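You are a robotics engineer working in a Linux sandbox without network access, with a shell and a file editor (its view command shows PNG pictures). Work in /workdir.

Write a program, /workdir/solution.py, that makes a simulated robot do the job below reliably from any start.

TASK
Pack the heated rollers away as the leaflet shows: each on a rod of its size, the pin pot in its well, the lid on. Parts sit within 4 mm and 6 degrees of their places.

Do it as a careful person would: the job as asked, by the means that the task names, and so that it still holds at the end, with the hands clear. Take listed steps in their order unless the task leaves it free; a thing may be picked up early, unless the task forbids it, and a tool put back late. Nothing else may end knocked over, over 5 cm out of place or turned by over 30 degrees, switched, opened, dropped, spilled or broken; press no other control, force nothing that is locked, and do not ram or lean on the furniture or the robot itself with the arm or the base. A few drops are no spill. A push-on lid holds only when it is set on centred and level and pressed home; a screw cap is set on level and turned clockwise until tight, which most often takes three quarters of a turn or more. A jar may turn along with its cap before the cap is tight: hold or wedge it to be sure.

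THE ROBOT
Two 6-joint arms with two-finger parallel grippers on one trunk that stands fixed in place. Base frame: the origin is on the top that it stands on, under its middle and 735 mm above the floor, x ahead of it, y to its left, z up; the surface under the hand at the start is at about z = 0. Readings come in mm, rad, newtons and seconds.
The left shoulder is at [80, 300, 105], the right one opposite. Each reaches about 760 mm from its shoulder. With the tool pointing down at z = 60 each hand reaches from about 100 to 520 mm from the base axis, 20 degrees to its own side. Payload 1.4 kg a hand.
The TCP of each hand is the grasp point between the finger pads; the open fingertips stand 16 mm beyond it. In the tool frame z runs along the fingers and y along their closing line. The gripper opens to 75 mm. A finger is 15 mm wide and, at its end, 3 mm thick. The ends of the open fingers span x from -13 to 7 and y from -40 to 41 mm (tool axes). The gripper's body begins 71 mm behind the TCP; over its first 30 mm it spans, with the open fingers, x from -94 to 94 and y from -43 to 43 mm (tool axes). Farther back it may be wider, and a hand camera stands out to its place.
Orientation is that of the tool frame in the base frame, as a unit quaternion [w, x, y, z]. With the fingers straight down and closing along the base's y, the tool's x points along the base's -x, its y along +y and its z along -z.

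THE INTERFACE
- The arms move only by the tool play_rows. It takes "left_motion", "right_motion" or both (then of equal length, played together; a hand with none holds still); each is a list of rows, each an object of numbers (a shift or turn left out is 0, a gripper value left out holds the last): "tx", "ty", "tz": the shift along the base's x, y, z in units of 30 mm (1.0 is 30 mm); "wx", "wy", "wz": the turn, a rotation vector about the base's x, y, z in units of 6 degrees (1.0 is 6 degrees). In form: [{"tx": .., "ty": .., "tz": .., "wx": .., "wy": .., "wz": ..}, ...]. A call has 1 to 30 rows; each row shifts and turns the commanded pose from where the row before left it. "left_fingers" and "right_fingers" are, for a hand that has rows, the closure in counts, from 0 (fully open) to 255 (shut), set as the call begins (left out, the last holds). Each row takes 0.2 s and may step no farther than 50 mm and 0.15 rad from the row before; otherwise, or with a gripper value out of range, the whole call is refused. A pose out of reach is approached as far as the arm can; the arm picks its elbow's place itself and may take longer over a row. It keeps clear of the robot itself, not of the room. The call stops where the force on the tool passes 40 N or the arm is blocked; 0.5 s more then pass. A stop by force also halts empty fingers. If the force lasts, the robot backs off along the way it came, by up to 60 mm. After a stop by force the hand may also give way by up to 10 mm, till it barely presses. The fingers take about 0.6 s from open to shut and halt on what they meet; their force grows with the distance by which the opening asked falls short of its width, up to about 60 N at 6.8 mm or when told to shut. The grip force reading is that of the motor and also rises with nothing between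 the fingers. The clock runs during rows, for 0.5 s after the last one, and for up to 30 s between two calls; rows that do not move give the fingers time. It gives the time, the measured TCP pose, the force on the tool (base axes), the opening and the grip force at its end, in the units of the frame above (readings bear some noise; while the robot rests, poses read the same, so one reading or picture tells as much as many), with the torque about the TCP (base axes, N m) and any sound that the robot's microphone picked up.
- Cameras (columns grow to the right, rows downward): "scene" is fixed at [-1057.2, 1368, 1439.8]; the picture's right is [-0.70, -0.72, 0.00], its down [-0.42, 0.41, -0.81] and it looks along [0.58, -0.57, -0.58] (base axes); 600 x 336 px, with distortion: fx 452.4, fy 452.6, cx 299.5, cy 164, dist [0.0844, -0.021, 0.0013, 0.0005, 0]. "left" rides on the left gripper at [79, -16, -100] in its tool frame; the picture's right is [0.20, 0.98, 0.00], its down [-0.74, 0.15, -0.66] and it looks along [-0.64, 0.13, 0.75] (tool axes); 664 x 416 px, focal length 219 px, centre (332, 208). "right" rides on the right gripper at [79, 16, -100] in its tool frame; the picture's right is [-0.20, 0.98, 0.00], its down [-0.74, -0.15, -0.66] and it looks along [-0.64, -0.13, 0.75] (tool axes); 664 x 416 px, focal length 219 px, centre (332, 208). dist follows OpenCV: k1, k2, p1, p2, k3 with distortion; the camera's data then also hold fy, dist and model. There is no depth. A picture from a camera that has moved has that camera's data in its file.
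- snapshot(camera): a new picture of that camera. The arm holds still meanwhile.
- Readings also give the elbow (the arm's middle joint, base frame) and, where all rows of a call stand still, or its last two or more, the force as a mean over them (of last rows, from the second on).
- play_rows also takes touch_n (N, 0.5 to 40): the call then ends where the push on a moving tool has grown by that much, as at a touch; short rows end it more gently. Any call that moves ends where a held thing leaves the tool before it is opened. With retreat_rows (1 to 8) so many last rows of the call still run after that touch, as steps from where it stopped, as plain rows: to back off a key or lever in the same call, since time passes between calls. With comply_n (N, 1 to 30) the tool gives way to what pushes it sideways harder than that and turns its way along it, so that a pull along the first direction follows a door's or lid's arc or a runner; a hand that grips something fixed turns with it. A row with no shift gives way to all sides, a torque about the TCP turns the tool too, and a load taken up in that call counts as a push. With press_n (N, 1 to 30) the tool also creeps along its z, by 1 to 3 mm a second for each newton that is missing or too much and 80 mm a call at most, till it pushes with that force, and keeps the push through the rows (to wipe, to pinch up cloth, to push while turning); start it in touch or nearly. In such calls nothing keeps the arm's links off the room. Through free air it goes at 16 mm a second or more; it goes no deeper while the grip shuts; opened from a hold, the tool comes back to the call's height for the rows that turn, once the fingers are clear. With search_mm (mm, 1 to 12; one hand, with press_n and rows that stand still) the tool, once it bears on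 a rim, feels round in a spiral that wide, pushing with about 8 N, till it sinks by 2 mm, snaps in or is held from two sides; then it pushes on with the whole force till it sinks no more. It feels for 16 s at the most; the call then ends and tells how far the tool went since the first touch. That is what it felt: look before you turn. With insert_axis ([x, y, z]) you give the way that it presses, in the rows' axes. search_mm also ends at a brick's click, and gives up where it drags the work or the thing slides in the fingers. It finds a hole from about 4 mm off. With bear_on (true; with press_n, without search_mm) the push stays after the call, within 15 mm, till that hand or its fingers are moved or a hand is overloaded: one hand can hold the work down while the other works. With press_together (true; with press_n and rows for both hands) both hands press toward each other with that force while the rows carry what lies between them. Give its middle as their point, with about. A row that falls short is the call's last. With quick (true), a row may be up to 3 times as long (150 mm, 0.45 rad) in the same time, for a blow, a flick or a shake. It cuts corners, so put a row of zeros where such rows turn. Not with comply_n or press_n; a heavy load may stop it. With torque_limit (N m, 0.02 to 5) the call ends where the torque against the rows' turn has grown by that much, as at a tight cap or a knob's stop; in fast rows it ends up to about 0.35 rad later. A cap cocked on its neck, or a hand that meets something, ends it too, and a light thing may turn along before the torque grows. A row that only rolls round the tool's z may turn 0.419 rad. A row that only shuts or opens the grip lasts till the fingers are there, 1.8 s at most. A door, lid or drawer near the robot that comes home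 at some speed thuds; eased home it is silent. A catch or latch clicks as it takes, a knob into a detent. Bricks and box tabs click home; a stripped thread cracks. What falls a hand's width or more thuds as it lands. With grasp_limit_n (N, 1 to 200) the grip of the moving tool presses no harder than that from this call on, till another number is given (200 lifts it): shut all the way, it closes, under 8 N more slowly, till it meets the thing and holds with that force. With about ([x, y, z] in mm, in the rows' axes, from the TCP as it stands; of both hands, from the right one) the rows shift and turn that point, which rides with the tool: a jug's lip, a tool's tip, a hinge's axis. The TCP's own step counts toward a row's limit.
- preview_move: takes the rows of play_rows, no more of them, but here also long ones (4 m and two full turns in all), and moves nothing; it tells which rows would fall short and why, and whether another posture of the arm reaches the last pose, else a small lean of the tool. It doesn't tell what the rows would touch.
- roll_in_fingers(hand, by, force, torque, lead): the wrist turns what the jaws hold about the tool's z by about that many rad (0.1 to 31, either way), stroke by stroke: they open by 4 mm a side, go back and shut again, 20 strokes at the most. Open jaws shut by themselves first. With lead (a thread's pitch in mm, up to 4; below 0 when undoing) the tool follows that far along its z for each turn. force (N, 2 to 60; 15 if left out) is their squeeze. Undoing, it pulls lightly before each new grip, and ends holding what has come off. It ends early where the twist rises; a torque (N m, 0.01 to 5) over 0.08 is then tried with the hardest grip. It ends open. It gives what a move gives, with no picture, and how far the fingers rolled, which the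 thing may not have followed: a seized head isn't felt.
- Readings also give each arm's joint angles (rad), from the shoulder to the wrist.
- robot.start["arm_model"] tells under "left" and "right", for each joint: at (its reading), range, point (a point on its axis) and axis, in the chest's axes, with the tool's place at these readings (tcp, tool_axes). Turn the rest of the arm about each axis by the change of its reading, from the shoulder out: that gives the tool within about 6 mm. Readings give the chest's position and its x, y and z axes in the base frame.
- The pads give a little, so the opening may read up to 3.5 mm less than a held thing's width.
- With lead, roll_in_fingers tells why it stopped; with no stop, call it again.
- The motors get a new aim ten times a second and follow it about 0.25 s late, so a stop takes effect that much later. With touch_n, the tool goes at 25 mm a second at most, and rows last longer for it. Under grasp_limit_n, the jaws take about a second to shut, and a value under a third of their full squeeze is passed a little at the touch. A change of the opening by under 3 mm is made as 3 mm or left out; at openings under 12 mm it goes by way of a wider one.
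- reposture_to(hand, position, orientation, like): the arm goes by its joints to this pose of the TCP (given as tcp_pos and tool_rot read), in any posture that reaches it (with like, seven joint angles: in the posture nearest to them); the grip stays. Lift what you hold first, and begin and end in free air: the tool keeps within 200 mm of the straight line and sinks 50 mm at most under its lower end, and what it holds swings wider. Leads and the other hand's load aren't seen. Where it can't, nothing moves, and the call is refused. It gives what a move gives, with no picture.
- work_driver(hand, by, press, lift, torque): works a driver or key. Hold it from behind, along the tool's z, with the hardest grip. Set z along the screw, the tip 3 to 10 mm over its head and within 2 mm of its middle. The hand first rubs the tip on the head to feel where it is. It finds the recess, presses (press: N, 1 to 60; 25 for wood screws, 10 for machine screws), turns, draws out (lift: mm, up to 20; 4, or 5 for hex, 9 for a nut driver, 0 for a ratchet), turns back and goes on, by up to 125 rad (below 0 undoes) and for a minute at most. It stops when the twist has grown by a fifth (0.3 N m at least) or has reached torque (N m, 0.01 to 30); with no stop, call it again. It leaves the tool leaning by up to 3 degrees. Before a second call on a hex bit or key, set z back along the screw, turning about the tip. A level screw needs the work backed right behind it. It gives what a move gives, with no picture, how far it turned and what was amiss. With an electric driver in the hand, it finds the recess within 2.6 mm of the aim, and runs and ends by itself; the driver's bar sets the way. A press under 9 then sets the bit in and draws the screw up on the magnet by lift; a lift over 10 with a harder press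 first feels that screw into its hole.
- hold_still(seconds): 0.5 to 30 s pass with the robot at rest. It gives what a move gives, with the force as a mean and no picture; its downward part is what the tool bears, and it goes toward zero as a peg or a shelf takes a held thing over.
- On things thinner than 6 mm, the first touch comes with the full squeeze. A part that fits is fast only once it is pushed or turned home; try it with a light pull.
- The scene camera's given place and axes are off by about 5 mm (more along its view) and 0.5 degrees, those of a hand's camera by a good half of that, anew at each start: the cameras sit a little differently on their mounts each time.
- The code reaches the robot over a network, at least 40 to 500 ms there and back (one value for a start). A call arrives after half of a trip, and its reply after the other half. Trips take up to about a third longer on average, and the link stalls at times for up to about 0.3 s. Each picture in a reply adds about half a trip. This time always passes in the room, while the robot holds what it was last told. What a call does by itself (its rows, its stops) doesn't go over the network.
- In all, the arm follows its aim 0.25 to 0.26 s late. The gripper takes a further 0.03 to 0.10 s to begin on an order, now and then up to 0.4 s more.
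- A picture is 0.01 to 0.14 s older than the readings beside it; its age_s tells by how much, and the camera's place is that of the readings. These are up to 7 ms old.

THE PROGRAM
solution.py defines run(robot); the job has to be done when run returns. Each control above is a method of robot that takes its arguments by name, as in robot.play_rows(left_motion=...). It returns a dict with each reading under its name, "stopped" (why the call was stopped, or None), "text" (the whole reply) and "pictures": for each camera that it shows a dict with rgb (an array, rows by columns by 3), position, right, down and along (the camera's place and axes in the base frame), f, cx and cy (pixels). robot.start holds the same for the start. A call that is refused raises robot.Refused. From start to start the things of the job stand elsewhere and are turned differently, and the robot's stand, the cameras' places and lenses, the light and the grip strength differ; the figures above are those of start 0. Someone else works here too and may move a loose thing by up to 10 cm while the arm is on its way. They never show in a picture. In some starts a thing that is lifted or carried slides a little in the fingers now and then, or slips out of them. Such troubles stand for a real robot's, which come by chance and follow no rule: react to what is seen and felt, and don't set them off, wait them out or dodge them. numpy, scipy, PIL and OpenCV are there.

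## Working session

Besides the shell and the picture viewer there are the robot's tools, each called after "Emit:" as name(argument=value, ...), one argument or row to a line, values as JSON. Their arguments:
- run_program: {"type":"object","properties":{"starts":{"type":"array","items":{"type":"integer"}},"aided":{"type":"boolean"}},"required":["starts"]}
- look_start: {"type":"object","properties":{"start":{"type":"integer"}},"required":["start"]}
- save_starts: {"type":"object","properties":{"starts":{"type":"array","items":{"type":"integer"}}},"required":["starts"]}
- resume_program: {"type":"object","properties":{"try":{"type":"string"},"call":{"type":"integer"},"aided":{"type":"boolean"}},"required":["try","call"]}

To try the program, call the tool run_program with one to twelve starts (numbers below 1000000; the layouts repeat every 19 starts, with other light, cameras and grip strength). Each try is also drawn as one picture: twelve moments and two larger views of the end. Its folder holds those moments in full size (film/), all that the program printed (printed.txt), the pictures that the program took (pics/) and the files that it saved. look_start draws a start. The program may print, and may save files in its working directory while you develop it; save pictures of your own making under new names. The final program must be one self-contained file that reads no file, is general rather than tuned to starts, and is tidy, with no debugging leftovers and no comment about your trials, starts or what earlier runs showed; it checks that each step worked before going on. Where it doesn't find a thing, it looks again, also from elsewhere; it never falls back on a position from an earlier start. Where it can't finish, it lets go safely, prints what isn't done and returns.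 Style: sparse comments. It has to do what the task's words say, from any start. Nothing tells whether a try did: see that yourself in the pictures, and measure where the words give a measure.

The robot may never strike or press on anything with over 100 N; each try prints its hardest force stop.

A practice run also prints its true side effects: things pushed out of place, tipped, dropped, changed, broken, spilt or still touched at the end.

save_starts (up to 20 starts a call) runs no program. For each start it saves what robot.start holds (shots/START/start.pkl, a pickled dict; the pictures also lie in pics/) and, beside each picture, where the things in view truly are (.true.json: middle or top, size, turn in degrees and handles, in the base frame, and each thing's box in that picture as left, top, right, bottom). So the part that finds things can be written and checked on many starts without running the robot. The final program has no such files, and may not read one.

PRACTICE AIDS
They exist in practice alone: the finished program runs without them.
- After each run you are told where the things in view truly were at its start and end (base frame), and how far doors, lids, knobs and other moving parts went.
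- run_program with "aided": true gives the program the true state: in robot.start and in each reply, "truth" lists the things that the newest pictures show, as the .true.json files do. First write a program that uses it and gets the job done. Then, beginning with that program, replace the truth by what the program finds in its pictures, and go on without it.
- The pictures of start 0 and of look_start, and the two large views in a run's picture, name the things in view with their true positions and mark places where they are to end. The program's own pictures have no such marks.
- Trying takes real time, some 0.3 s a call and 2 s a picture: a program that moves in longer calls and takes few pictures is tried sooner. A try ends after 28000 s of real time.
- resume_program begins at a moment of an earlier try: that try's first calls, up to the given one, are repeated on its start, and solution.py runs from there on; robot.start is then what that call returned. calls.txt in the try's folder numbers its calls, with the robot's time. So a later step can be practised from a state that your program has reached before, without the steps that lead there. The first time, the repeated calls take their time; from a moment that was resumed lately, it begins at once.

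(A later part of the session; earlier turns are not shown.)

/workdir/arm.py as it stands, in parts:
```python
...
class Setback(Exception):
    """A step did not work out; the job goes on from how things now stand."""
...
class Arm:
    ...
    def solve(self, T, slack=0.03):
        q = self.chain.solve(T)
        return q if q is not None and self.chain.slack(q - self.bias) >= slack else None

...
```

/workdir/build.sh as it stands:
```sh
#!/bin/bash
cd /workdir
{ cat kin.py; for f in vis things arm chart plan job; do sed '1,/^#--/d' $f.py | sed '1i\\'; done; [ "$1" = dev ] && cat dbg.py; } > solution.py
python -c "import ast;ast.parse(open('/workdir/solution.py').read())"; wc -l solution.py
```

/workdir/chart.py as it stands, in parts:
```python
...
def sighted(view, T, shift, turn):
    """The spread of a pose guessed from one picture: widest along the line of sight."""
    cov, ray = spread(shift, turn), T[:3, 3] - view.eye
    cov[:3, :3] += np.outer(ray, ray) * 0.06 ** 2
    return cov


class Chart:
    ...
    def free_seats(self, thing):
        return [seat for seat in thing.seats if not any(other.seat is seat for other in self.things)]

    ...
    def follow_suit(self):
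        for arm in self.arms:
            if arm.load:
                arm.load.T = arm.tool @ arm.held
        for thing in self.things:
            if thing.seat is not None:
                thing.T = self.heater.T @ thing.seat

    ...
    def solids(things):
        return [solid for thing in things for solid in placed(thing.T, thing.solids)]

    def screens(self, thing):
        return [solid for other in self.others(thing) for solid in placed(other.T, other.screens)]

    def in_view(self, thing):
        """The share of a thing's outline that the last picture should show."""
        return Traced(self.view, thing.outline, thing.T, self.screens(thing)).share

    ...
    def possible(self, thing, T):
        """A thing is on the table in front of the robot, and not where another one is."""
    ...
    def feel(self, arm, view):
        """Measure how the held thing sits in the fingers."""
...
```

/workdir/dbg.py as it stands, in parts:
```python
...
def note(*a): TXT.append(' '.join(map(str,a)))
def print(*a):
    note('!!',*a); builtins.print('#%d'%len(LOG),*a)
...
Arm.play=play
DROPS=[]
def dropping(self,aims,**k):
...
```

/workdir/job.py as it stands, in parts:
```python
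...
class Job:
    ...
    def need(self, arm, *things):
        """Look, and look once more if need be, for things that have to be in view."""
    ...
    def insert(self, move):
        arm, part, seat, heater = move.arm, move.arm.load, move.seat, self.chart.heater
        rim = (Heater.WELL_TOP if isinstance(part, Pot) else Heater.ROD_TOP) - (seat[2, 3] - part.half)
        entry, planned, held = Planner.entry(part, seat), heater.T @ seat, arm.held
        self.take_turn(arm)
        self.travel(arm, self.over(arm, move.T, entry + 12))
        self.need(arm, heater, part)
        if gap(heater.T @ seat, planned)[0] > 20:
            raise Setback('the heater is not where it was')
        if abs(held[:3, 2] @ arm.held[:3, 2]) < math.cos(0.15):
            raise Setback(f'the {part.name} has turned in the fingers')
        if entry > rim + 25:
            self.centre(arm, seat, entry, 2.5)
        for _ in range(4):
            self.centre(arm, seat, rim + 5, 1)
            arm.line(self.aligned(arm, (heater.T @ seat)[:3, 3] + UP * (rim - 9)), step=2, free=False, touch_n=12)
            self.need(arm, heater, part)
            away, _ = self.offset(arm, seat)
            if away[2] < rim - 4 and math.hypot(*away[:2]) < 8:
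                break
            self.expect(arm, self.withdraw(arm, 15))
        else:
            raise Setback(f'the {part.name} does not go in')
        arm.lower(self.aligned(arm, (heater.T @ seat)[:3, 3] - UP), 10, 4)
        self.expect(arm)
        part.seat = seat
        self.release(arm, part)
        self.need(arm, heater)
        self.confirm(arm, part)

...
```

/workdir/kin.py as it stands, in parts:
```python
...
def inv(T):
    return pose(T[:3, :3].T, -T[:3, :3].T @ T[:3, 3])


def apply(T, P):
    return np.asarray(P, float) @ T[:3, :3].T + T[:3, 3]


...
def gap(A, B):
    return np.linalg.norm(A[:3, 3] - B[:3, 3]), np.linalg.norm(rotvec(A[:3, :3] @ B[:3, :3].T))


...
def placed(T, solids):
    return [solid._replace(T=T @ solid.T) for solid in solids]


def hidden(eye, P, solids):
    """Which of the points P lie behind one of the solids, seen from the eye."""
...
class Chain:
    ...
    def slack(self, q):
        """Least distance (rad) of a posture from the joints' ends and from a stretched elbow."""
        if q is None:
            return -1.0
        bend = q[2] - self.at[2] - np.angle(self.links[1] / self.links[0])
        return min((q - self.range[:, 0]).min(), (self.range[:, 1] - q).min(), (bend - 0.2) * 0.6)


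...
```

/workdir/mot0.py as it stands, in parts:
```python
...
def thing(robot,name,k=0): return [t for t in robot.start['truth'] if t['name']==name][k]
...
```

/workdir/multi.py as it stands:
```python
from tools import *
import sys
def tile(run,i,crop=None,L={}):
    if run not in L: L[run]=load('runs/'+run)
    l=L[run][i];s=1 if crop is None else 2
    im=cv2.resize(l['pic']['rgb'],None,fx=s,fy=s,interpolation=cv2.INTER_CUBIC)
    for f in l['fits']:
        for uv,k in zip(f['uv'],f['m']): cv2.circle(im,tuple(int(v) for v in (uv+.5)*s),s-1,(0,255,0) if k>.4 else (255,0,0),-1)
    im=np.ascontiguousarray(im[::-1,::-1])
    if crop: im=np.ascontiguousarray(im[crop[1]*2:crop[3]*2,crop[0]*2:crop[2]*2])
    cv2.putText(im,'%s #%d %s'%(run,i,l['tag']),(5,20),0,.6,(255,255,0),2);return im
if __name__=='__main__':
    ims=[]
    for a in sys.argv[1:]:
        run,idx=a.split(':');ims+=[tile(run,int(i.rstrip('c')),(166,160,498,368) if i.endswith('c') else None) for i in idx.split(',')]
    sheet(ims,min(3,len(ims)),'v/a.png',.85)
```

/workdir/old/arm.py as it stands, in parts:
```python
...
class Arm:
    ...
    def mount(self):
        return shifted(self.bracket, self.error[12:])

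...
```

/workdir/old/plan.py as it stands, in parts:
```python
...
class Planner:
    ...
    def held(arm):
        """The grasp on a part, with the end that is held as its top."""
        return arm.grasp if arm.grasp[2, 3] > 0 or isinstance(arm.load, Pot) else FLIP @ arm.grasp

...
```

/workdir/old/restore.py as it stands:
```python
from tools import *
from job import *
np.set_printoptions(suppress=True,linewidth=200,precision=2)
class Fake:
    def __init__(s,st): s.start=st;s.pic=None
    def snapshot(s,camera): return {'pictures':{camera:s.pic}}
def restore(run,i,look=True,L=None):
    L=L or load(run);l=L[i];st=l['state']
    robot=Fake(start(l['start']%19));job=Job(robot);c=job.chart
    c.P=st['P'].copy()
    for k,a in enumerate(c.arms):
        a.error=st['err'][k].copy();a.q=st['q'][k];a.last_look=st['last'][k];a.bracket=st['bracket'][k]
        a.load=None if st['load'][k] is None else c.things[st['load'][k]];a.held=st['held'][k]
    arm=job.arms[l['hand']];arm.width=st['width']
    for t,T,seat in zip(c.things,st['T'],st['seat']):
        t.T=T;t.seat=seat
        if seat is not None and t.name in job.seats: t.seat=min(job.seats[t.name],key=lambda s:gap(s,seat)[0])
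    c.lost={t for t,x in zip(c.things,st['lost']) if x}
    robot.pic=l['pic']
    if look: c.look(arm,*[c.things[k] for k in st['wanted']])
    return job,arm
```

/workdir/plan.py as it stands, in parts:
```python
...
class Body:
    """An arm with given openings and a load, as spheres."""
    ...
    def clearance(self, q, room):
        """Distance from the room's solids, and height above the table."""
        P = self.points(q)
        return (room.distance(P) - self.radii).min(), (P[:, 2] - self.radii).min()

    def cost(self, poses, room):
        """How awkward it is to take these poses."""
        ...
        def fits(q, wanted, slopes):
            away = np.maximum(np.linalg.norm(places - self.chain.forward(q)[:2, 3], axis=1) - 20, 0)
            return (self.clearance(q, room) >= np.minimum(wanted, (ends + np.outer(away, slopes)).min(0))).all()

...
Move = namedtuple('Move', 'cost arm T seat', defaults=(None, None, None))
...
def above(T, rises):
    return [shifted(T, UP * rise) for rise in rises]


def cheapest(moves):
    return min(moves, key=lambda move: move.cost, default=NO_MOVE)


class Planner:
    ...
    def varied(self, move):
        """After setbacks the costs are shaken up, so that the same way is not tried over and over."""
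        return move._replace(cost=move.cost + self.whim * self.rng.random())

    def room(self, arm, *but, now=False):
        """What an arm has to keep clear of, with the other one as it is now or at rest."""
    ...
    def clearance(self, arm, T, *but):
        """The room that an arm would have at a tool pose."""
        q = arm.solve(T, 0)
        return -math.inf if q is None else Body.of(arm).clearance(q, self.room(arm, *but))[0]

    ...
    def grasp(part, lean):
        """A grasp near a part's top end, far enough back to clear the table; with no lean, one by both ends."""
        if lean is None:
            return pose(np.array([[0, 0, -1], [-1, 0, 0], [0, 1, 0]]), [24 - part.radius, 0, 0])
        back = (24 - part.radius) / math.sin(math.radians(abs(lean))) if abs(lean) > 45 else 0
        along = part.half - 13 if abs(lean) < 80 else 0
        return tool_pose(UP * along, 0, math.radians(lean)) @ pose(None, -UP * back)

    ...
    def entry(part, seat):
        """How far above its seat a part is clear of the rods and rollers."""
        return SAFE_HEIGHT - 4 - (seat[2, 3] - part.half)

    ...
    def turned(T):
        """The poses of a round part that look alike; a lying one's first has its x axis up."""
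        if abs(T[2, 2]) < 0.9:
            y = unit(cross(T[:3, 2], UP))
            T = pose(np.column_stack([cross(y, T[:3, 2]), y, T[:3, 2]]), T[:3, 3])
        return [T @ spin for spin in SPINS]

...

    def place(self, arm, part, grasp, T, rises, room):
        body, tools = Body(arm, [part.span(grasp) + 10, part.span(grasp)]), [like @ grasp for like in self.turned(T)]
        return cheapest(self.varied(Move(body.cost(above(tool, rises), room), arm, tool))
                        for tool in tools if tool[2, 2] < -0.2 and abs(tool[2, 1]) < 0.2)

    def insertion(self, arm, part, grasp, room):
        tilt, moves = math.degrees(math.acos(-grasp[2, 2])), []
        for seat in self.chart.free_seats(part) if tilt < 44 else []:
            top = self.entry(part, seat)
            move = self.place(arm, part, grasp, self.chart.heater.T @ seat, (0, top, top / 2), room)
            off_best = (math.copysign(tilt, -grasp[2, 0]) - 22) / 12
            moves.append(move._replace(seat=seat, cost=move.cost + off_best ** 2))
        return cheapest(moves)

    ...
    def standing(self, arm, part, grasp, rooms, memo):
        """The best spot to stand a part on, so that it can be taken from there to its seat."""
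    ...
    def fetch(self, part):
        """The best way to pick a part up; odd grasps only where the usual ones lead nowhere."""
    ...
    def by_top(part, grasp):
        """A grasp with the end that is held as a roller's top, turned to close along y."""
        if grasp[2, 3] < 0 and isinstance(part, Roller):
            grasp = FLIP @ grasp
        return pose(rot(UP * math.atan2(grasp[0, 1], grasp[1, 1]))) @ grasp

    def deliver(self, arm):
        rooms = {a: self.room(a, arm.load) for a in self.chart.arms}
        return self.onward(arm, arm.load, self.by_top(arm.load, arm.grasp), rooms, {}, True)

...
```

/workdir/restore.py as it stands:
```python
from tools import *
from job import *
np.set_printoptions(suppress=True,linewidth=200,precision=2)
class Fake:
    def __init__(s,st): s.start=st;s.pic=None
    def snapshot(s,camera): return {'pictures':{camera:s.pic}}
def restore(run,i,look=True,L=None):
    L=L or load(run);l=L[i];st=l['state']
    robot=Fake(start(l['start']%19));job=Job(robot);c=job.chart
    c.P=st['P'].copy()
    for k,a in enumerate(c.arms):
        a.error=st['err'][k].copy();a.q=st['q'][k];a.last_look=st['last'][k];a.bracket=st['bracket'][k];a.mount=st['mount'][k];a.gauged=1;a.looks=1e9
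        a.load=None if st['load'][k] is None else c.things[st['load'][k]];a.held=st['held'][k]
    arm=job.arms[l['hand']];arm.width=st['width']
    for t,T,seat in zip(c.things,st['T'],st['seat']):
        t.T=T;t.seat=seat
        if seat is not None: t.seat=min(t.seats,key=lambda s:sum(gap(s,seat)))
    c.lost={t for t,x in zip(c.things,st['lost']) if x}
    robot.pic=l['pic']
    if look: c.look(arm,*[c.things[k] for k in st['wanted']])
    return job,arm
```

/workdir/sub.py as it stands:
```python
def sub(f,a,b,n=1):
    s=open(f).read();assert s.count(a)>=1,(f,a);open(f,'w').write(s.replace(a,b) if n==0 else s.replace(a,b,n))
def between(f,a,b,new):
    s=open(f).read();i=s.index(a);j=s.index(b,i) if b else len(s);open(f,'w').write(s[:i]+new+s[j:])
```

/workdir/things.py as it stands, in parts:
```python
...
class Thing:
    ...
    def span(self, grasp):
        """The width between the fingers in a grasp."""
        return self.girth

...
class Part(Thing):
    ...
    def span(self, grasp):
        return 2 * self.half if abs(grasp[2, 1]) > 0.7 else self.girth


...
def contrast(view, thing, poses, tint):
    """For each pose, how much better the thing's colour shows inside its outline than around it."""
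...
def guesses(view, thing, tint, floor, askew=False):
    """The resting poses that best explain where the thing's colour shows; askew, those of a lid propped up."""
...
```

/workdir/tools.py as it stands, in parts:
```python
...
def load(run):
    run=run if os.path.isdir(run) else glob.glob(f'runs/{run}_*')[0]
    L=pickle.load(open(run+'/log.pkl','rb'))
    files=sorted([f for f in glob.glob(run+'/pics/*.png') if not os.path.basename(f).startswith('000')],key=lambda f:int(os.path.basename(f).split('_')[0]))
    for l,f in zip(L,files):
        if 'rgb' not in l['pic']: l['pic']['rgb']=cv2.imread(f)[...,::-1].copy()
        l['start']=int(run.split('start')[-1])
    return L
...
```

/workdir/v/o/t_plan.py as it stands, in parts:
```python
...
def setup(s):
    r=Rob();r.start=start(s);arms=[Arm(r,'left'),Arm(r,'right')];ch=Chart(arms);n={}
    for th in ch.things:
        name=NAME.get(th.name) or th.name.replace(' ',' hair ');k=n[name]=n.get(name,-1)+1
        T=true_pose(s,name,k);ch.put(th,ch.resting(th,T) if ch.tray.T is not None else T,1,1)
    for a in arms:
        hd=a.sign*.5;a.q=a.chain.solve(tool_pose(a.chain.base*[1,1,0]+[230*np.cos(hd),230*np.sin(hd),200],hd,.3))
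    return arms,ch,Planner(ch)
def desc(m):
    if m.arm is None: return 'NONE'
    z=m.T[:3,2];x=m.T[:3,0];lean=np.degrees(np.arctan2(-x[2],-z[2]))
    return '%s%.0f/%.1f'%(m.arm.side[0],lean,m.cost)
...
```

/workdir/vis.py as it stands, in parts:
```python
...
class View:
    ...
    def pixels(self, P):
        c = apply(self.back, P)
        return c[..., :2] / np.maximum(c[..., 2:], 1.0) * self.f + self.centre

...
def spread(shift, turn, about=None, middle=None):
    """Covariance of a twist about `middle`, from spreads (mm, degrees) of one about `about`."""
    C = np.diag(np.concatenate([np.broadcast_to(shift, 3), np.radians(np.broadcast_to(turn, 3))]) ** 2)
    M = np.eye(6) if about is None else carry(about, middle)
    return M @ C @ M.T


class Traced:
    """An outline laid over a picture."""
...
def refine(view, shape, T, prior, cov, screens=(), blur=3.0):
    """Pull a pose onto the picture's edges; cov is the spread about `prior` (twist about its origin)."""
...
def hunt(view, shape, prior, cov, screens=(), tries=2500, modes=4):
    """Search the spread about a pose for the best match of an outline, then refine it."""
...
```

```bash
cd /workdir; ls runs/*/log.pkl | wc -l; ls -d runs/0{1[6-9],2}*/log.pkl | cut -d/ -f2 | tr '\n' ' '; cat > e_.py <<'E'
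from restore import *
import sys,glob
def probe(run,L,i):
    job,arm=restore(run,i,False,L);c=job.chart;thing=arm.load
    view=arm.view();c.view=view;c.fits={};c.follow_suit()
    scr=c.screens(thing);T0=thing.T.copy();h0=arm.held.copy()
    sh=Traced(view,thing.outline,T0,scr).share;sh0=Traced(view,thing.outline,T0,[]).share
    still=refine(view,thing.outline,T0,T0,spread(.3,.3),scr,blur=1)
    c.feel(arm,view);f=c.fits.get(thing)
    d=np.linalg.norm(arm.held[:3,3]-h0[:3,3]);a=np.degrees(np.arccos(min(1,abs(arm.held[:3,2]@h0[:3,2]))))
    return thing.name[:3],L[i]['tag'],sh/sh0,still.score,still.mass,f.score if f else 0,f.mass if f else 0,d,a
rows=[]
for run in sys.argv[1:]:
    L=load(run)
    for i,l in enumerate(L):
        ld=[k for k in l['state']['load'] if k is not None]
        if ld and 1<=ld[0]<=7 and l['tag'] in('centre','insert') and l['state']['load'][l['hand']=='right'] is not None:
            r=probe(run,L,i);rows.append((run,i)+r)
            if r[2]<0.72 or r[5]==0 or r[7]>1.5: print(run[5:],i,'%s %s vis %.2f still %.2f/%d fit %.2f/%d moved %.1f %.1f'%r)
import pickle;pickle.dump(rows,open('v/feel.pkl','wb'));print(len(rows))
E
python e_.py runs/028_start5010 runs/028_start5003 runs/024_start0
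```

```text
74
016_start22 016_start28 016_start34 016_start35 016_start36 016_start37 017_start28 017_start41 018_start19 018_start20 018_start21 018_start23 018_start24 018_start41 020_start0 020_start1 020_start2 020_start4 020_start6 020_start9 021_start0 021_start1 021_start2 021_start4 021_start8 021_start9 022_start0 022_start1 022_start2 022_start4 022_start8 022_start9 023_start0 024_start0 028_start5003 028_start5010 028_start5010 71 pin centre vis 0.69 still 0.43/19 fit 0.50/21 moved 1.5 1.7
028_start5010 72 pin centre vis 0.72 still 0.55/25 fit 0.54/25 moved 0.3 0.2
028_start5010 73 pin centre vis 0.69 still 0.53/23 fit 0.55/24 moved 1.3 0.4
028_start5010 74 pin centre vis 0.72 still 0.53/24 fit 0.54/24 moved 0.2 0.3
028_start5010 75 pin centre vis 0.70 still 0.53/23 fit 0.52/23 moved 0.8 0.3
028_start5010 76 pin centre vis 0.70 still 0.54/24 fit 0.54/24 moved 0.4 0.3
028_start5010 77 pin insert vis 0.56 still 0.43/15 fit 0.00/0 moved 0.0 0.0
028_start5010 78 pin insert vis 0.56 still 0.41/14 fit 0.00/0 moved 0.0 0.0
028_start5010 79 pin insert vis 1.00 still 0.54/34 fit 0.72/46 moved 2.9 1.2
028_start5010 81 pin centre vis 0.69 still 0.46/20 fit 0.53/23 moved 1.2 1.5
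028_start5010 82 pin centre vis 0.72 still 0.53/24 fit 0.54/24 moved 0.2 0.2
028_start5010 85 pin insert vis 0.46 still 0.44/12 fit 0.65/19 moved 1.1 3.4
028_start5003 91 pin insert vis 0.67 still 0.44/18 fit 0.46/19 moved 1.8 0.3
024_start0 20 lar insert vis 1.00 still 0.15/12 fit 0.76/89 moved 43.0 1.7
024_start0 21 lar centre vis 1.00 still 0.24/19 fit 0.84/92 moved 29.4 0.5
024_start0 35 lar insert vis 1.00 still 0.09/7 fit 0.80/93 moved 43.6 1.6
024_start0 36 lar centre vis 1.00 still 0.25/21 fit 0.86/97 moved 30.8 0.7
024_start0 53 med insert vis 1.00 still 0.24/19 fit 0.86/100 moved 42.1 1.3
024_start0 54 med centre vis 1.00 still 0.28/23 fit 0.85/92 moved 28.7 0.9
024_start0 63 med insert vis 1.00 still 0.14/11 fit 0.00/0 moved 0.0 0.0
024_start0 64 med centre vis 1.00 still 0.28/22 fit 0.82/87 moved 24.5 1.1
024_start0 70 sma insert vis 1.00 still 0.08/6 fit 0.00/0 moved 0.0 0.0
024_start0 71 sma centre vis 1.00 still 0.09/6 fit 0.77/84 moved 30.5 1.3
024_start0 86 sma insert vis 1.00 still 0.16/12 fit 0.80/93 moved 38.8 1.0
024_start0 87 sma centre vis 1.00 still 0.10/7 fit 0.80/86 moved 25.8 0.8
024_start0 98 pin insert vis 1.00 still 0.14/8 fit 0.00/0 moved 0.0 0.0
024_start0 99 pin centre vis 1.00 still 0.15/9 fit 0.61/61 moved 31.3 0.8
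024_start0 106 pin insert vis 0.67 still 0.65/27 fit 0.69/29 moved 1.6 0.2
135
```

```bash
cd /workdir; cat > t_potview.py <<'E'
from t_plan import *
for s in map(int,sys.argv[1:]):
    arms,ch,pl=setup(s)
    for p in ch.parts[:6]: p.seat=ch.free_seats(p)[0]
    ch.follow_suit();pot=ch.parts[6]
    m=pl.fetch(pot);a=m.arm;a.load=pot;a.held=inv(m.T)@pot.T
    d=pl.deliver(a);g=pl.by_top(pot,a.grasp)
    seated=[x for o in ch.parts[:6] for x in placed(o.T,o.screens)]
    T=ch.heater.T@pot.seats[0];body=Body(a,[51,41]);room=pl.room(a,pot);out=''
    for like in pl.turned(T):
        tool=like@g;c=body.cost(above(tool,(0,68,34)),room)
        if c<math.inf:
            h=hidden(apply(tool,a.mount[:3,3]),apply(T,pot.skin),seated).mean()
            out+=' %s%.1f/%.2f'%('*' if gap(tool,d.T)[1]<.05 else '',c,h)
    if s in(13,6) or '*' not in out or float(out.split('*')[1].split()[0].split('/')[1])>0.1: print(s,desc(m),desc(d),d.seat is not None,out)
E
python t_potview.py $(seq 0 18)
```

```text
6 r30/2.5 r30/1.8 True  1.8/0.00 1.6/0.00 1.8/0.00 1.4/0.00 *1.4/0.00 1.7/0.00 2.5/0.43
13 r30/2.7 r30/2.1 True  3.2/0.18 2.9/0.00 3.1/0.50 *1.6/0.55 1.7/0.07 2.9/0.43 3.4/0.55
```

```bash
cd /workdir; python - <<'E'
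from sub import sub
sub('plan.py',"""    def place(self, arm, part, grasp, T, rises, room):
        body, tools = Body(arm, [part.span(grasp) + 10, part.span(grasp)]), [like @ grasp for like in self.turned(T)]
        return cheapest(self.varied(Move(body.cost(above(tool, rises), room), arm, tool))
                        for tool in tools if tool[2, 2] < -0.2 and abs(tool[2, 1]) < 0.2)
""","""    def place(self, arm, part, grasp, T, rises, room, screens=()):
        body, moves = Body(arm, [part.span(grasp) + 10, part.span(grasp)]), []
        for tool in (like @ grasp for like in self.turned(T)):
            if tool[2, 2] < -0.2 and abs(tool[2, 1]) < 0.2:
                unseen = hidden(apply(tool, arm.mount[:3, 3]), apply(T, part.skin), screens).mean()
                moves.append(self.varied(Move(body.cost(above(tool, rises), room) + 4 * unseen, arm, tool)))
        return cheapest(moves)
""")
sub('plan.py',"""        tilt, moves = math.degrees(math.acos(-grasp[2, 2])), []
        for seat in self.chart.free_seats(part) if tilt < 44 else []:
            top = self.entry(part, seat)
            move = self.place(arm, part, grasp, self.chart.heater.T @ seat, (0, top, top / 2), room)
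""","""        chart, tilt, moves = self.chart, math.degrees(math.acos(-grasp[2, 2])), []
        # The pot goes in below the tops of the rollers, which may hide it from the camera.
        screens = chart.solids(other for other in chart.parts if other.seat is not None and isinstance(part, Pot))
        for seat in chart.free_seats(part) if tilt < 44 else []:
            top = self.entry(part, seat)
            move = self.place(arm, part, grasp, chart.heater.T @ seat, (0, top, top / 2), room, screens)
""")
sub('job.py',"""step=2, free=False, touch_n=12)
            self.need(arm, heater, part)
""","""step=2, free=False, touch_n=12)
            self.need(arm, heater)
""")
sub('dbg.py',"DROPS=[]","""_init=Setback.__init__
def init(self,*a):
    _init(self,*a);f=sys._getframe(1);chain=[]
    while f and len(chain)<5: chain.append('%s:%d'%(f.f_code.co_name,f.f_lineno));f=f.f_back
    note('!! from',*chain)
Setback.__init__=init
DROPS=[]""")
E
python t_potview.py 13 6 0 2; ./build.sh dev
```

```text
13 r30/3.1 r30/2.4 True  3.2/0.18 2.9/0.00 3.1/0.50 1.6/0.55 *1.7/0.07 2.9/0.43 3.4/0.55
6 r30/2.5 r30/1.8 True  1.8/0.00 1.6/0.00 1.8/0.00 1.4/0.00 *1.4/0.00 1.7/0.00 2.5/0.43
2050 solution.py
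```

Emit:
run_program(
  starts=[5010,116,5005],
  aided=true,
)

```text
start 5010: the program ran to its end; ended at 661 s after 398 calls; force stops 0; side effects: none; picture: runs/029_start5010/film.png
truly, at the start (base frame, mm): roller heater middle [365.0, -18.0, 48.0], turned 18.0 degrees; large hair roller middle [407.0, -250.0, 35.0], turned -91.0 degrees; large hair roller middle [274.0, -372.0, 22.0], turned -169.0 degrees; medium hair roller middle [404.0, -386.0, 35.0], turned -91.0 degrees; medium hair roller middle [333.0, -249.0, 35.0], turned -91.0 degrees; small hair roller middle [411.0, -318.0, 35.0], turned -91.0 degrees; small hair roller middle [263.0, -264.0, 17.0], turned -11.0 degrees; hair pin pot middle [342.0, -345.0, 31.0], turned -91.0 degrees; roller heater lid middle [271.0, 287.0, 53.0], turned -124.0 degrees; roller tray middle [337.0, -315.0, 8.0], turned -91.0 degrees; roller leaflet middle [623.0, -30.0, 133.0], turned -90.0 degrees
truly, at the end (base frame, mm): roller heater middle [365.0, -18.0, 48.0], turned 18.0 degrees; large hair roller middle [296.0, -74.0, 75.0], turned -49.0 degrees; large hair roller middle [277.0, -14.0, 75.0], turned 156.0 degrees; medium hair roller middle [332.0, 3.0, 75.0], turned -31.0 degrees; medium hair roller middle [350.0, -55.0, 75.0], turned -67.0 degrees; small hair roller middle [400.0, -40.0, 75.0], turned -48.0 degrees; small hair roller middle [382.0, 19.0, 75.0], turned 92.0 degrees; hair pin pot middle [442.0, 7.0, 71.0], turned -55.0 degrees; roller heater lid middle [365.0, -19.0, 89.0], turned -163.0 degrees; roller tray middle [337.0, -315.0, 8.0], turned -90.0 degrees
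#71 Setback: the pin pot cannot be seen where expected.
#80 Setback: the pin pot cannot be seen where expected.
#99 Setback: the pin pot cannot be seen where expected.
#133 The rollers and the pin pot are packed and the lid is on.

start 116: the program ran to its end; ended at 524 s after 263 calls; force stops 0; side effects: none; picture: runs/029_start116/film.png
truly, at the start (base frame, mm): roller heater middle [350.0, 156.0, 48.0], turned 173.0 degrees; large hair roller middle [408.0, -44.0, 35.0], turned -90.0 degrees; large hair roller middle [276.0, -168.0, 22.0], turned -168.0 degrees; medium hair roller middle [406.0, -180.0, 35.0], turned -90.0 degrees; medium hair roller middle [334.0, -44.0, 35.0], turned -90.0 degrees; small hair roller middle [412.0, -112.0, 35.0], turned -90.0 degrees; small hair roller middle [264.0, -60.0, 17.0], turned -10.0 degrees; hair pin pot middle [344.0, -140.0, 31.0], turned -90.0 degrees; roller heater lid middle [333.0, 452.0, 53.0], turned 27.0 degrees; roller leaflet middle [608.0, 263.0, 133.0], turned -93.0 degrees; roller tray middle [338.0, -110.0, 8.0], turned -90.0 degrees; pink pyjama shorts middle [522.0, -709.0, 34.0], its own corners (two of the hem, then the upper outer ends) [[476.0, -699.0, 1.0], [485.0, -828.0, 1.0], [589.0, -827.0, 6.0], [615.0, -679.0, 2.0]], the middle of its top edge [542.0, -785.0, 1.0], 18% lying open
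truly, at the end (base frame, mm): roller heater middle [350.0, 156.0, 48.0], turned 173.0 degrees; large hair roller middle [435.0, 176.0, 75.0], turned -61.0 degrees; large hair roller middle [427.0, 115.0, 75.0], turned -113.0 degrees; medium hair roller middle [370.0, 121.0, 75.0], turned -56.0 degrees; medium hair roller middle [378.0, 183.0, 75.0], turned -64.0 degrees; small hair roller middle [319.0, 128.0, 75.0], turned -49.0 degrees; small hair roller middle [327.0, 190.0, 75.0], turned 84.0 degrees; hair pin pot middle [270.0, 166.0, 71.0], turned -63.0 degrees; roller heater lid middle [349.0, 155.0, 89.0], turned -7.0 degrees; folded shorts middle [144.0, -695.0, 24.0], turned -89.0 degrees; folded shorts middle [136.0, -698.0, 8.0], turned -91.0 degrees; roller tray middle [338.0, -110.0, 8.0], turned -90.0 degrees; roller leaflet middle [608.0, 263.0, 133.0], turned -93.0 degrees; pink pyjama shorts middle [522.0, -709.0, 34.0], its own corners (two of the hem, then the upper outer ends) [[476.0, -699.0, 1.0], [485.0, -828.0, 1.0], [589.0, -827.0, 6.0], [615.0, -679.0, 2.0]], the middle of its top edge [542.0, -785.0, 1.0], 18% lying open
#84 The rollers and the pin pot are packed and the lid is on.

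start 5005: the program ran to its end; ended at 473 s after 268 calls; force stops 0; side effects: none; picture: runs/029_start5005/film.png
truly, at the start (base frame, mm): roller heater middle [322.0, 8.0, 48.0], turned -177.0 degrees; large hair roller middle [408.0, -194.0, 35.0], turned -90.0 degrees; large hair roller middle [276.0, -318.0, 22.0], turned -168.0 degrees; medium hair roller middle [406.0, -330.0, 35.0], turned -90.0 degrees; medium hair roller middle [334.0, -194.0, 35.0], turned -90.0 degrees; small hair roller middle [412.0, -262.0, 35.0], turned -90.0 degrees; small hair roller middle [264.0, -210.0, 17.0], turned -10.0 degrees; hair pin pot middle [344.0, -290.0, 31.0], turned -90.0 degrees; roller heater lid middle [295.0, 359.0, 53.0], turned -64.0 degrees; roller tray middle [338.0, -260.0, 8.0], turned -90.0 degrees; roller leaflet middle [627.0, -4.0, 133.0], turned -89.0 degrees
truly, at the end (base frame, mm): roller heater middle [322.0, 8.0, 48.0], turned -177.0 degrees; large hair roller middle [405.0, -18.0, 75.0], turned -68.0 degrees; large hair roller middle [402.0, 43.0, 75.0], turned -173.0 degrees; medium hair roller middle [344.0, 40.0, 75.0], turned -55.0 degrees; medium hair roller middle [348.0, -22.0, 75.0], turned -99.0 degrees; small hair roller middle [297.0, -25.0, 75.0], turned -29.0 degrees; small hair roller middle [293.0, 37.0, 75.0], turned 109.0 degrees; hair pin pot middle [240.0, 3.0, 71.0], turned -43.0 degrees; roller heater lid middle [321.0, 7.0, 89.0], turned 3.0 degrees; roller tray middle [338.0, -260.0, 8.0], turned -90.0 degrees
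#89 The rollers and the pin pot are packed and the lid is on.
```

```bash
cd /workdir; cat > v/f.sh <<'E'
grep "^#\|^!!\|away" $1/log.txt | grep -A$3 "^#$2 " | grep -v "^!! from" | sed 's/hea [0-9.]*\/[0-9]* \[[^]]*\] tru\[[^]]*\]//; s/  */ /g' | awk '/away/{printf " |%s",$0;next}{printf "\n%s",$0}' | cut -c1-190
E
bash v/f.sh runs/029_start5010 65 88; echo; grep "!! from" runs/029_start5010/log.txt
```

```text
#65 pick r pin 0.59/37 [ 336.3 -348.7 71.9] tru[ 342. -347. 71.] inhand [ 5.6 -0.5 11.8] [-20.6 0.1] 
#66 deliver r 
#67 deliver r 
#68 lay_off r pin 0.41/43 [ 339.3 -325.4 30.9] tru[ 346. -323. 31.] 
#69 pick r pin pot MISSING LOST pin
#70 pick r pin pot MISSING LOST pin
!! Setback: the pin pot cannot be seen where expected.
#71 attempt r LOST pin
#72 attempt r LOST pin
#73 attempt r LOST pin
#74 attempt r LOST pin
#75 attempt r LOST pin
#76 attempt l 
#77 pick r pin 0.42/42 [ 340.7 -324.9 30.8] tru[ 346. -323. 31.] 
#78 pick r pin pot MISSING LOST pin
#79 pick r pin pot MISSING LOST pin
!! Setback: the pin pot cannot be seen where expected.
#80 attempt r LOST pin
#81 attempt r LOST pin
#82 attempt r LOST pin
#83 attempt r LOST pin
#84 attempt r LOST pin
#85 attempt l 
#86 pick r pin 0.40/42 [ 340.6 -324.3 30.9] tru[ 346. -323. 31.] 
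#87 pick r pin 0.46/47 [ 340.4 -324.8 30.8] tru[ 346. -323. 31.] 
#88 pick r pin 0.59/37 [ 341.9 -319.5 73.2] tru[ 346. -320. 72.] inhand [ 3.7 -0.6 13.4] [-20.5 0.3] 
#89 deliver r 
#90 deliver r 
#91 lay_off r pin 0.47/49 [ 341.4 -324.8 30.9] tru[ 348. -323. 31.] 
#92 pick r pin 0.51/52 [ 341. -324.7 30.9] tru[ 348. -323. 31.] 
#93 pick r pin 0.53/54 [ 341. -324.4 30.8] tru[ 348. -323. 31.] 
#94 pick r pin 0.61/38 [ 341.3 -323.8 70.9] tru[ 348. -322. 70.] inhand [ 5.4 -0.5 11.7] [-20.8 0.9] 
#95 deliver r 
#96 deliver r 
#97 lay_off r pin pot MISSING LOST pin
#98 lay_off r pin pot MISSING LOST pin
!! Setback: the pin pot cannot be seen where expected.
#99 attempt r LOST pin
#100 attempt r LOST pin
#101 attempt r 
#102 pick r pin 0.46/48 [ 340.4 -300. 30.7] tru[ 346. -299. 31.] 
#103 pick r pin 0.48/49 [ 340.3 -299.7 30.8] tru[ 346. -299. 31.] 
#104 pick r pin 0.62/41 [ 340.3 -300.2 70.4] tru[ 345. -299. 70.] inhand [ 6.1 -0.6 14. ] [-21. 0.6] 
#105 deliver r 
#106 deliver r 
#107 lay_off r pin 0.42/44 [ 363.6 -300. 30.9] tru[ 370. -300. 31.] 
#108 pick r pin 0.49/49 [ 364. -300.5 30.9] tru[ 370. -300. 31.] 
#109 pick r pin 0.53/53 [ 364.2 -300.7 30.8] tru[ 370. -300. 31.] 
#110 pick r pin 0.61/39 [ 365.1 -303.3 71.6] tru[ 370. -302. 71.] inhand [ 5.6 -0.2 12.5] [-28.6 0.3] 
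#111 insert r pin 0.57/36 [435.3 8.3 150.8] tru[439. 6. 152.] inhand [ 5.7 -0.2 12.5] [-28.5 -0.1] 
#112 centre r pin 0.55/35 [434.6 6.5 134.8] tru[439. 4. 136.] inhand [ 5.8 -0.2 12.4] [-28.6 -0.2]  | away [-1.3 -0.7 64. ] tilt 0.5
#113 centre r pin 0.59/38 [433.6 6.9 87.6] tru[439. 5. 88.] inhand [ 6.3 0.1 11.8] [-29.3 0. ]  | away [-2.3 -0.3 16.8] tilt 1.0
#114 centre r pin 0.61/35 [435.3 6.6 88.4] tru[440. 6. 89.] inhand [ 6.3 0.1 11.8] [-29.5 0.2]  | away [-0.9 0.6 17.6] tilt 0.3
#115 centre r pin 0.62/34 [436.8 5.7 88.9] tru[441. 6. 89.] inhand [ 6.3 -0.1 11.7] [-30.1 -0.1]  | away [ 0.3 0.2 18.1] tilt 0.7
#116 insert r  | away [0.5 0.2 3.5] tilt 0.6
#117 insert r 
#118 inspect r 
#119 pick l lid 0.73/136 [263.5 290.7 2.2] tru[271. 287. 53.] 
#120 pick l lid 0.71/131 [263.5 290.6 2.2] tru[271. 287. 53.] 
#121 pick l lid 0.61/79 [261.7 289.3 40.7] tru[270. 285. 91.] inhand [34.2 -0.2 96.6] [-19.8 0. ] 
#122 look l lid 0.66/86 [356.3 -16.8 128.1] tru[360. -9. 180.] inhand [34.7 -0.2 96.3] [-20. -0.] 
#123 look l lid 0.65/85 [356.4 -13.7 126.3] tru[361. -7. 178.] inhand [34.9 -0.2 96.4] [-20. -0.1] 
#124 look l lid 0.67/88 [358.2 -15.2 106.3] tru[364. -10. 158.] inhand [34.7 -0.2 96.4] [-20. -0.1] 
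#125 look l lid 0.69/90 [357.9 -16.2 82.8] tru[365. -15. 135.] inhand [34.7 -0.2 96.4] [-19.9 -0.1] 
#126 look l lid 0.65/85 [356.5 -16.7 65.5] tru[366. -18. 118.] inhand [35.2 -0.2 96.3] [-20. -0.1] 
#127 look l lid 0.64/83 [357.2 -17.1 47.3] tru[367. -20. 100.] inhand [34.7 -0.2 96.4] [-19.9 -0.1] 
#128 look l lid 0.63/83 [355.1 -14.8 44.2] tru[365. -20. 96.] inhand [34.7 -0.3 96.4] [-19.8 -0.1] 
#129 look l lid 0.63/82 [357.6 -13.6 48.4] tru[367. -18. 102.] inhand [34.6 -0.3 96.4] [-19.8 -0. ] 
#130 look l lid 0.64/83 [356.9 -15.4 49.9] tru[367. -19. 103.] inhand [34.8 -0.3 96.3] [-19.9 -0.1] 
#131 look l lid 0.63/83 [354.3 -15.6 45.2] tru[365. -19. 97.] inhand [34.8 -0.2 96.4] [-19.9 -0.1] 
#132 cover l 
!! The rollers and the pin pot are packed and the lid is on.

!! from need:1674 pick:1733 advance:1918 attempt:1925 run:1952
!! from need:1674 pick:1733 advance:1918 attempt:1925 run:1952
!! from need:1674 lay_off:1777 set_down:1790 deliver:1897 advance:1903
```

```bash
cd /workdir; bash v/f.sh runs/029_start5010 62 2; echo; python multi.py 029_start5010:68c,69c,71c,78c,87c,97c; cat > e_.py <<'E'
from restore import *
from t_plan import desc
L=load('runs/029_start5010')
for i in(65,88,94,104):
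    job,arm=restore('runs/029_start5010',i,True,L);c=job.chart;pl=job.planner;pot=c.parts[6]
    room=pl.room(arm,pot);g=pl.by_top(pot,arm.grasp)
    rooms={a:pl.room(a,pot) for a in c.arms};memo={}
    print(i,'ins',desc(pl.insertion(arm,pot,g,room)),'stand',desc(pl.standing(arm,pot,g,rooms,memo)),[(round(w[0],1),w[1].side,w[2]) for w in memo['ways']],'ideal22',desc(pl.insertion(arm,pot,pl.grasp(pot,22),room)))
E
python e_.py
```

```text
#62 insert r 
#63 pick r pin 0.45/48 [ 336.2 -348.1 30.6] tru[ 342. -345. 31.] 
#64 pick r pin 0.46/48 [ 336.1 -348.1 30.6] tru[ 342. -345. 31.] 

65 ins r20/inf stand r21/5.4 [(np.float64(1.8), 'left', 22), (np.float64(1.9), 'left', 30), (np.float64(2.2), 'right', 22)] ideal22 r22/2.2
88 ins r20/inf stand r20/5.3 [(np.float64(1.8), 'left', 22), (np.float64(1.9), 'left', 30), (np.float64(2.2), 'right', 22)] ideal22 r22/2.2
94 ins r20/inf stand r21/5.3 [(np.float64(1.8), 'left', 22), (np.float64(1.9), 'left', 30), (np.float64(2.2), 'right', 22)] ideal22 r22/2.2
104 ins r21/inf stand r21/5.2 [(np.float64(1.8), 'left', 22), (np.float64(1.9), 'left', 30), (np.float64(2.3), 'right', 22)] ideal22 r22/2.3
```

View /workdir/v/a.png

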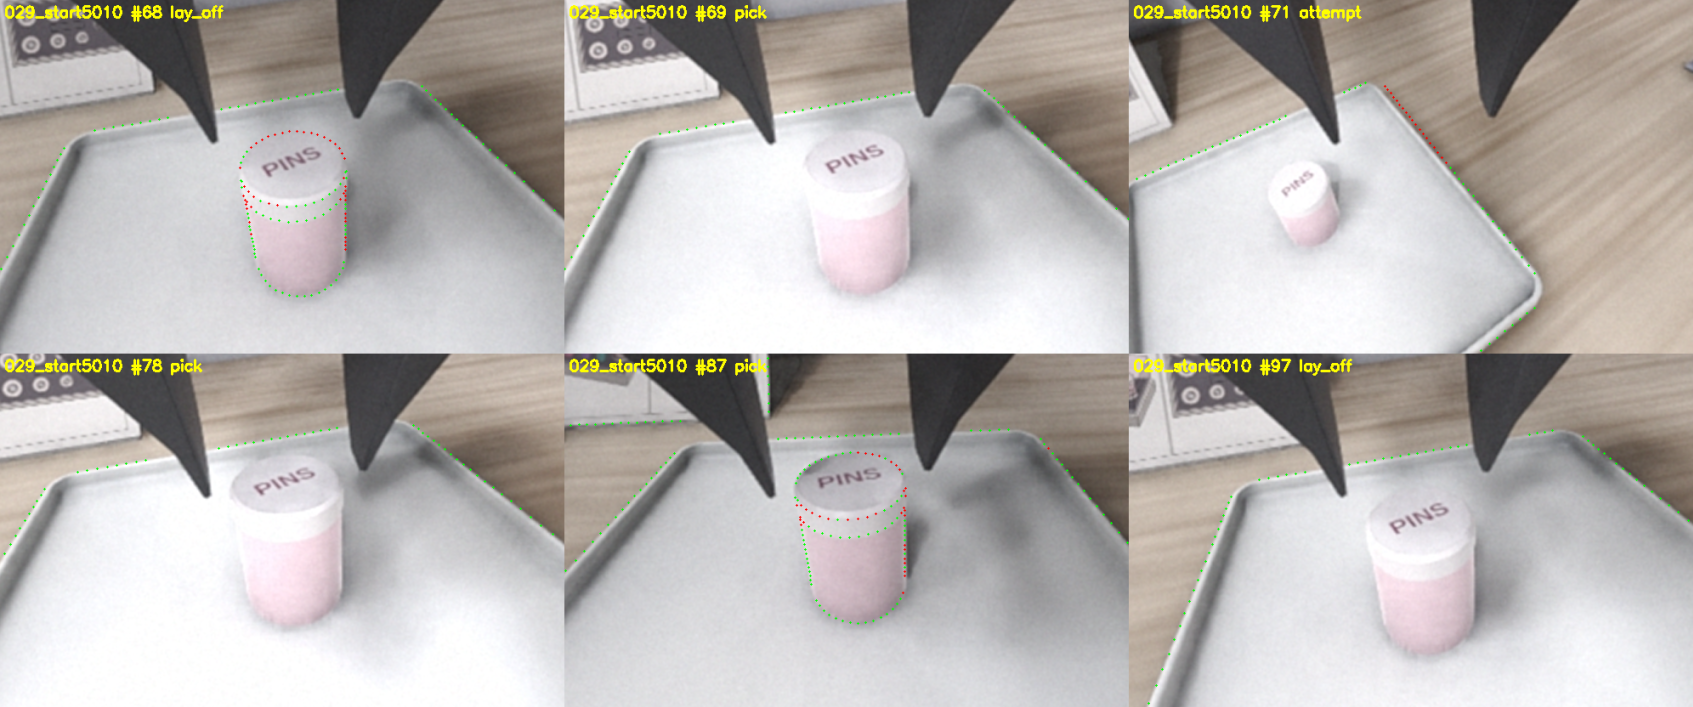

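```bash
cd /workdir; cat > e_.py <<'E'
from restore import *
from t_plan import desc
L=load('runs/029_start5010')
job,arm=restore('runs/029_start5010',65,True,L);c=job.chart;pl=job.planner;pot=c.parts[6]
room=pl.room(arm,pot);T=c.heater.T@pot.seats[0];body=Body(arm,[51,41])
for name,g in(('ideal',pl.grasp(pot,22)),('meas',pl.by_top(pot,arm.grasp)),('30',pl.grasp(pot,30))):
    print(name,g[:3,3])
    for k,like in enumerate(pl.turned(T)):
        qs=[arm.chain.solve(t) for t in above(like@g,(0,68,34))]
        sl=[arm.chain.slack(None if q is None else q-arm.bias) for q in qs]
        if min(sl)>0.0: print('  ',k,np.round(sl,3),[round(float(body.clearance(q,room)[0]),1) for q in qs])
E
python e_.py
cat > t_potseek.py <<'E'
from restore import *
import sys,pickle
rows=[]
for run in sys.argv[2:]:
    L=load(run)
    for i,l in enumerate(L):
        st=l['state']
        if st['T'][7] is None and i>=4 or 7 in st['load'] or st['seat'][7] is not None: continue
        if not(l['tag']=='attempt' or i%9==0 or 7 in st['wanted']): continue
        ref=next((m['state']['T'][7] for m in L[max(i+1,5):] if m['state']['T'][7] is not None),None)
        job,arm=restore(run,i,True,L);c=job.chart;pot=c.parts[6];view=c.view
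        if ref is None: continue
        if pot in c.fits: ref=pot.T
        pot.T=ref;share=c.in_view(pot);far=np.linalg.norm(ref[:3,3]-view.eye)
        tint,scr=c.tint(view,pot),c.screens(pot);tr=[0,0,0];fa=[0,0,0]
        for _,T in guesses(view,pot,tint,c.floor)[:4]:
            fit=hunt(view,pot.outline,T,sighted(view,T,0.04*np.ptp(pot.around,axis=0).max(),[3,3,8]),scr,tries=1500,modes=3)
            if fit.T is None: continue
            k=contrast(view,pot,fit.T[None],tint)[0]
            if fit.traced.share>.45 and k>.15 and c.possible(pot,fit.T) and fit.mass>18:
                good=np.linalg.norm(view.pixels(fit.T[:3,3])-view.pixels(ref[:3,3]))<max(12,20*view.f/far) and abs(fit.T[2,2])>.9
                if good: tr=max(tr,[fit.score,fit.mass,k])
                else: fa=max(fa,[fit.score,fit.mass,k])
        rows.append((run[5:],i,share,far,*tr,*fa))
pickle.dump(rows,open(sys.argv[1],'wb'))
E
(python t_potseek.py v/p1.pkl runs/029_* runs/028_* runs/018_* > v/p1.txt 2>&1 &  python t_potseek.py v/p2.pkl runs/016_* runs/017_* runs/020_start6 runs/021_start8 runs/021_start2 > v/p2.txt 2>&1; wait); cat v/p1.txt v/p2.txt | tail
```

```text
ideal [ 0.  0. 14.]
   0 [0.37 0.08 0.26] [11.2, 48.8, 34.7]
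   1 [0.39 0.12 0.28] [11.2, 43.6, 28.6]
   2 [0.39 0.11 0.28] [10.5, 39.4, 24.1]
   3 [0.37 0.07 0.25] [10.5, 36.7, 21.0]
meas [ 1.12  0.49 13.05]
   1 [0.35 0.03 0.23] [10.3, 43.4, 29.1]
   2 [0.35 0.02 0.23] [10.3, 38.9, 24.2]
30 [ 0.  0. 14.]
   0 [0.53 0.34 0.45] [3.6, 50.7, 33.6]
   1 [0.55 0.37 0.47] [3.9, 45.2, 27.9]
   2 [0.55 0.37 0.47] [3.3, 40.6, 24.1]
   3 [0.52 0.33 0.44] [9.2, 37.4, 21.5]
   4 [0.47 0.26 0.38] [11.3, 36.0, 20.6]
   5 [0.38 0.11 0.28] [10.0, 36.5, 19.1]
   22 [0.4  0.14 0.29] [7.1, 40.6, 24.1]
   23 [0.48 0.27 0.39] [3.4, 45.2, 28.0]
```

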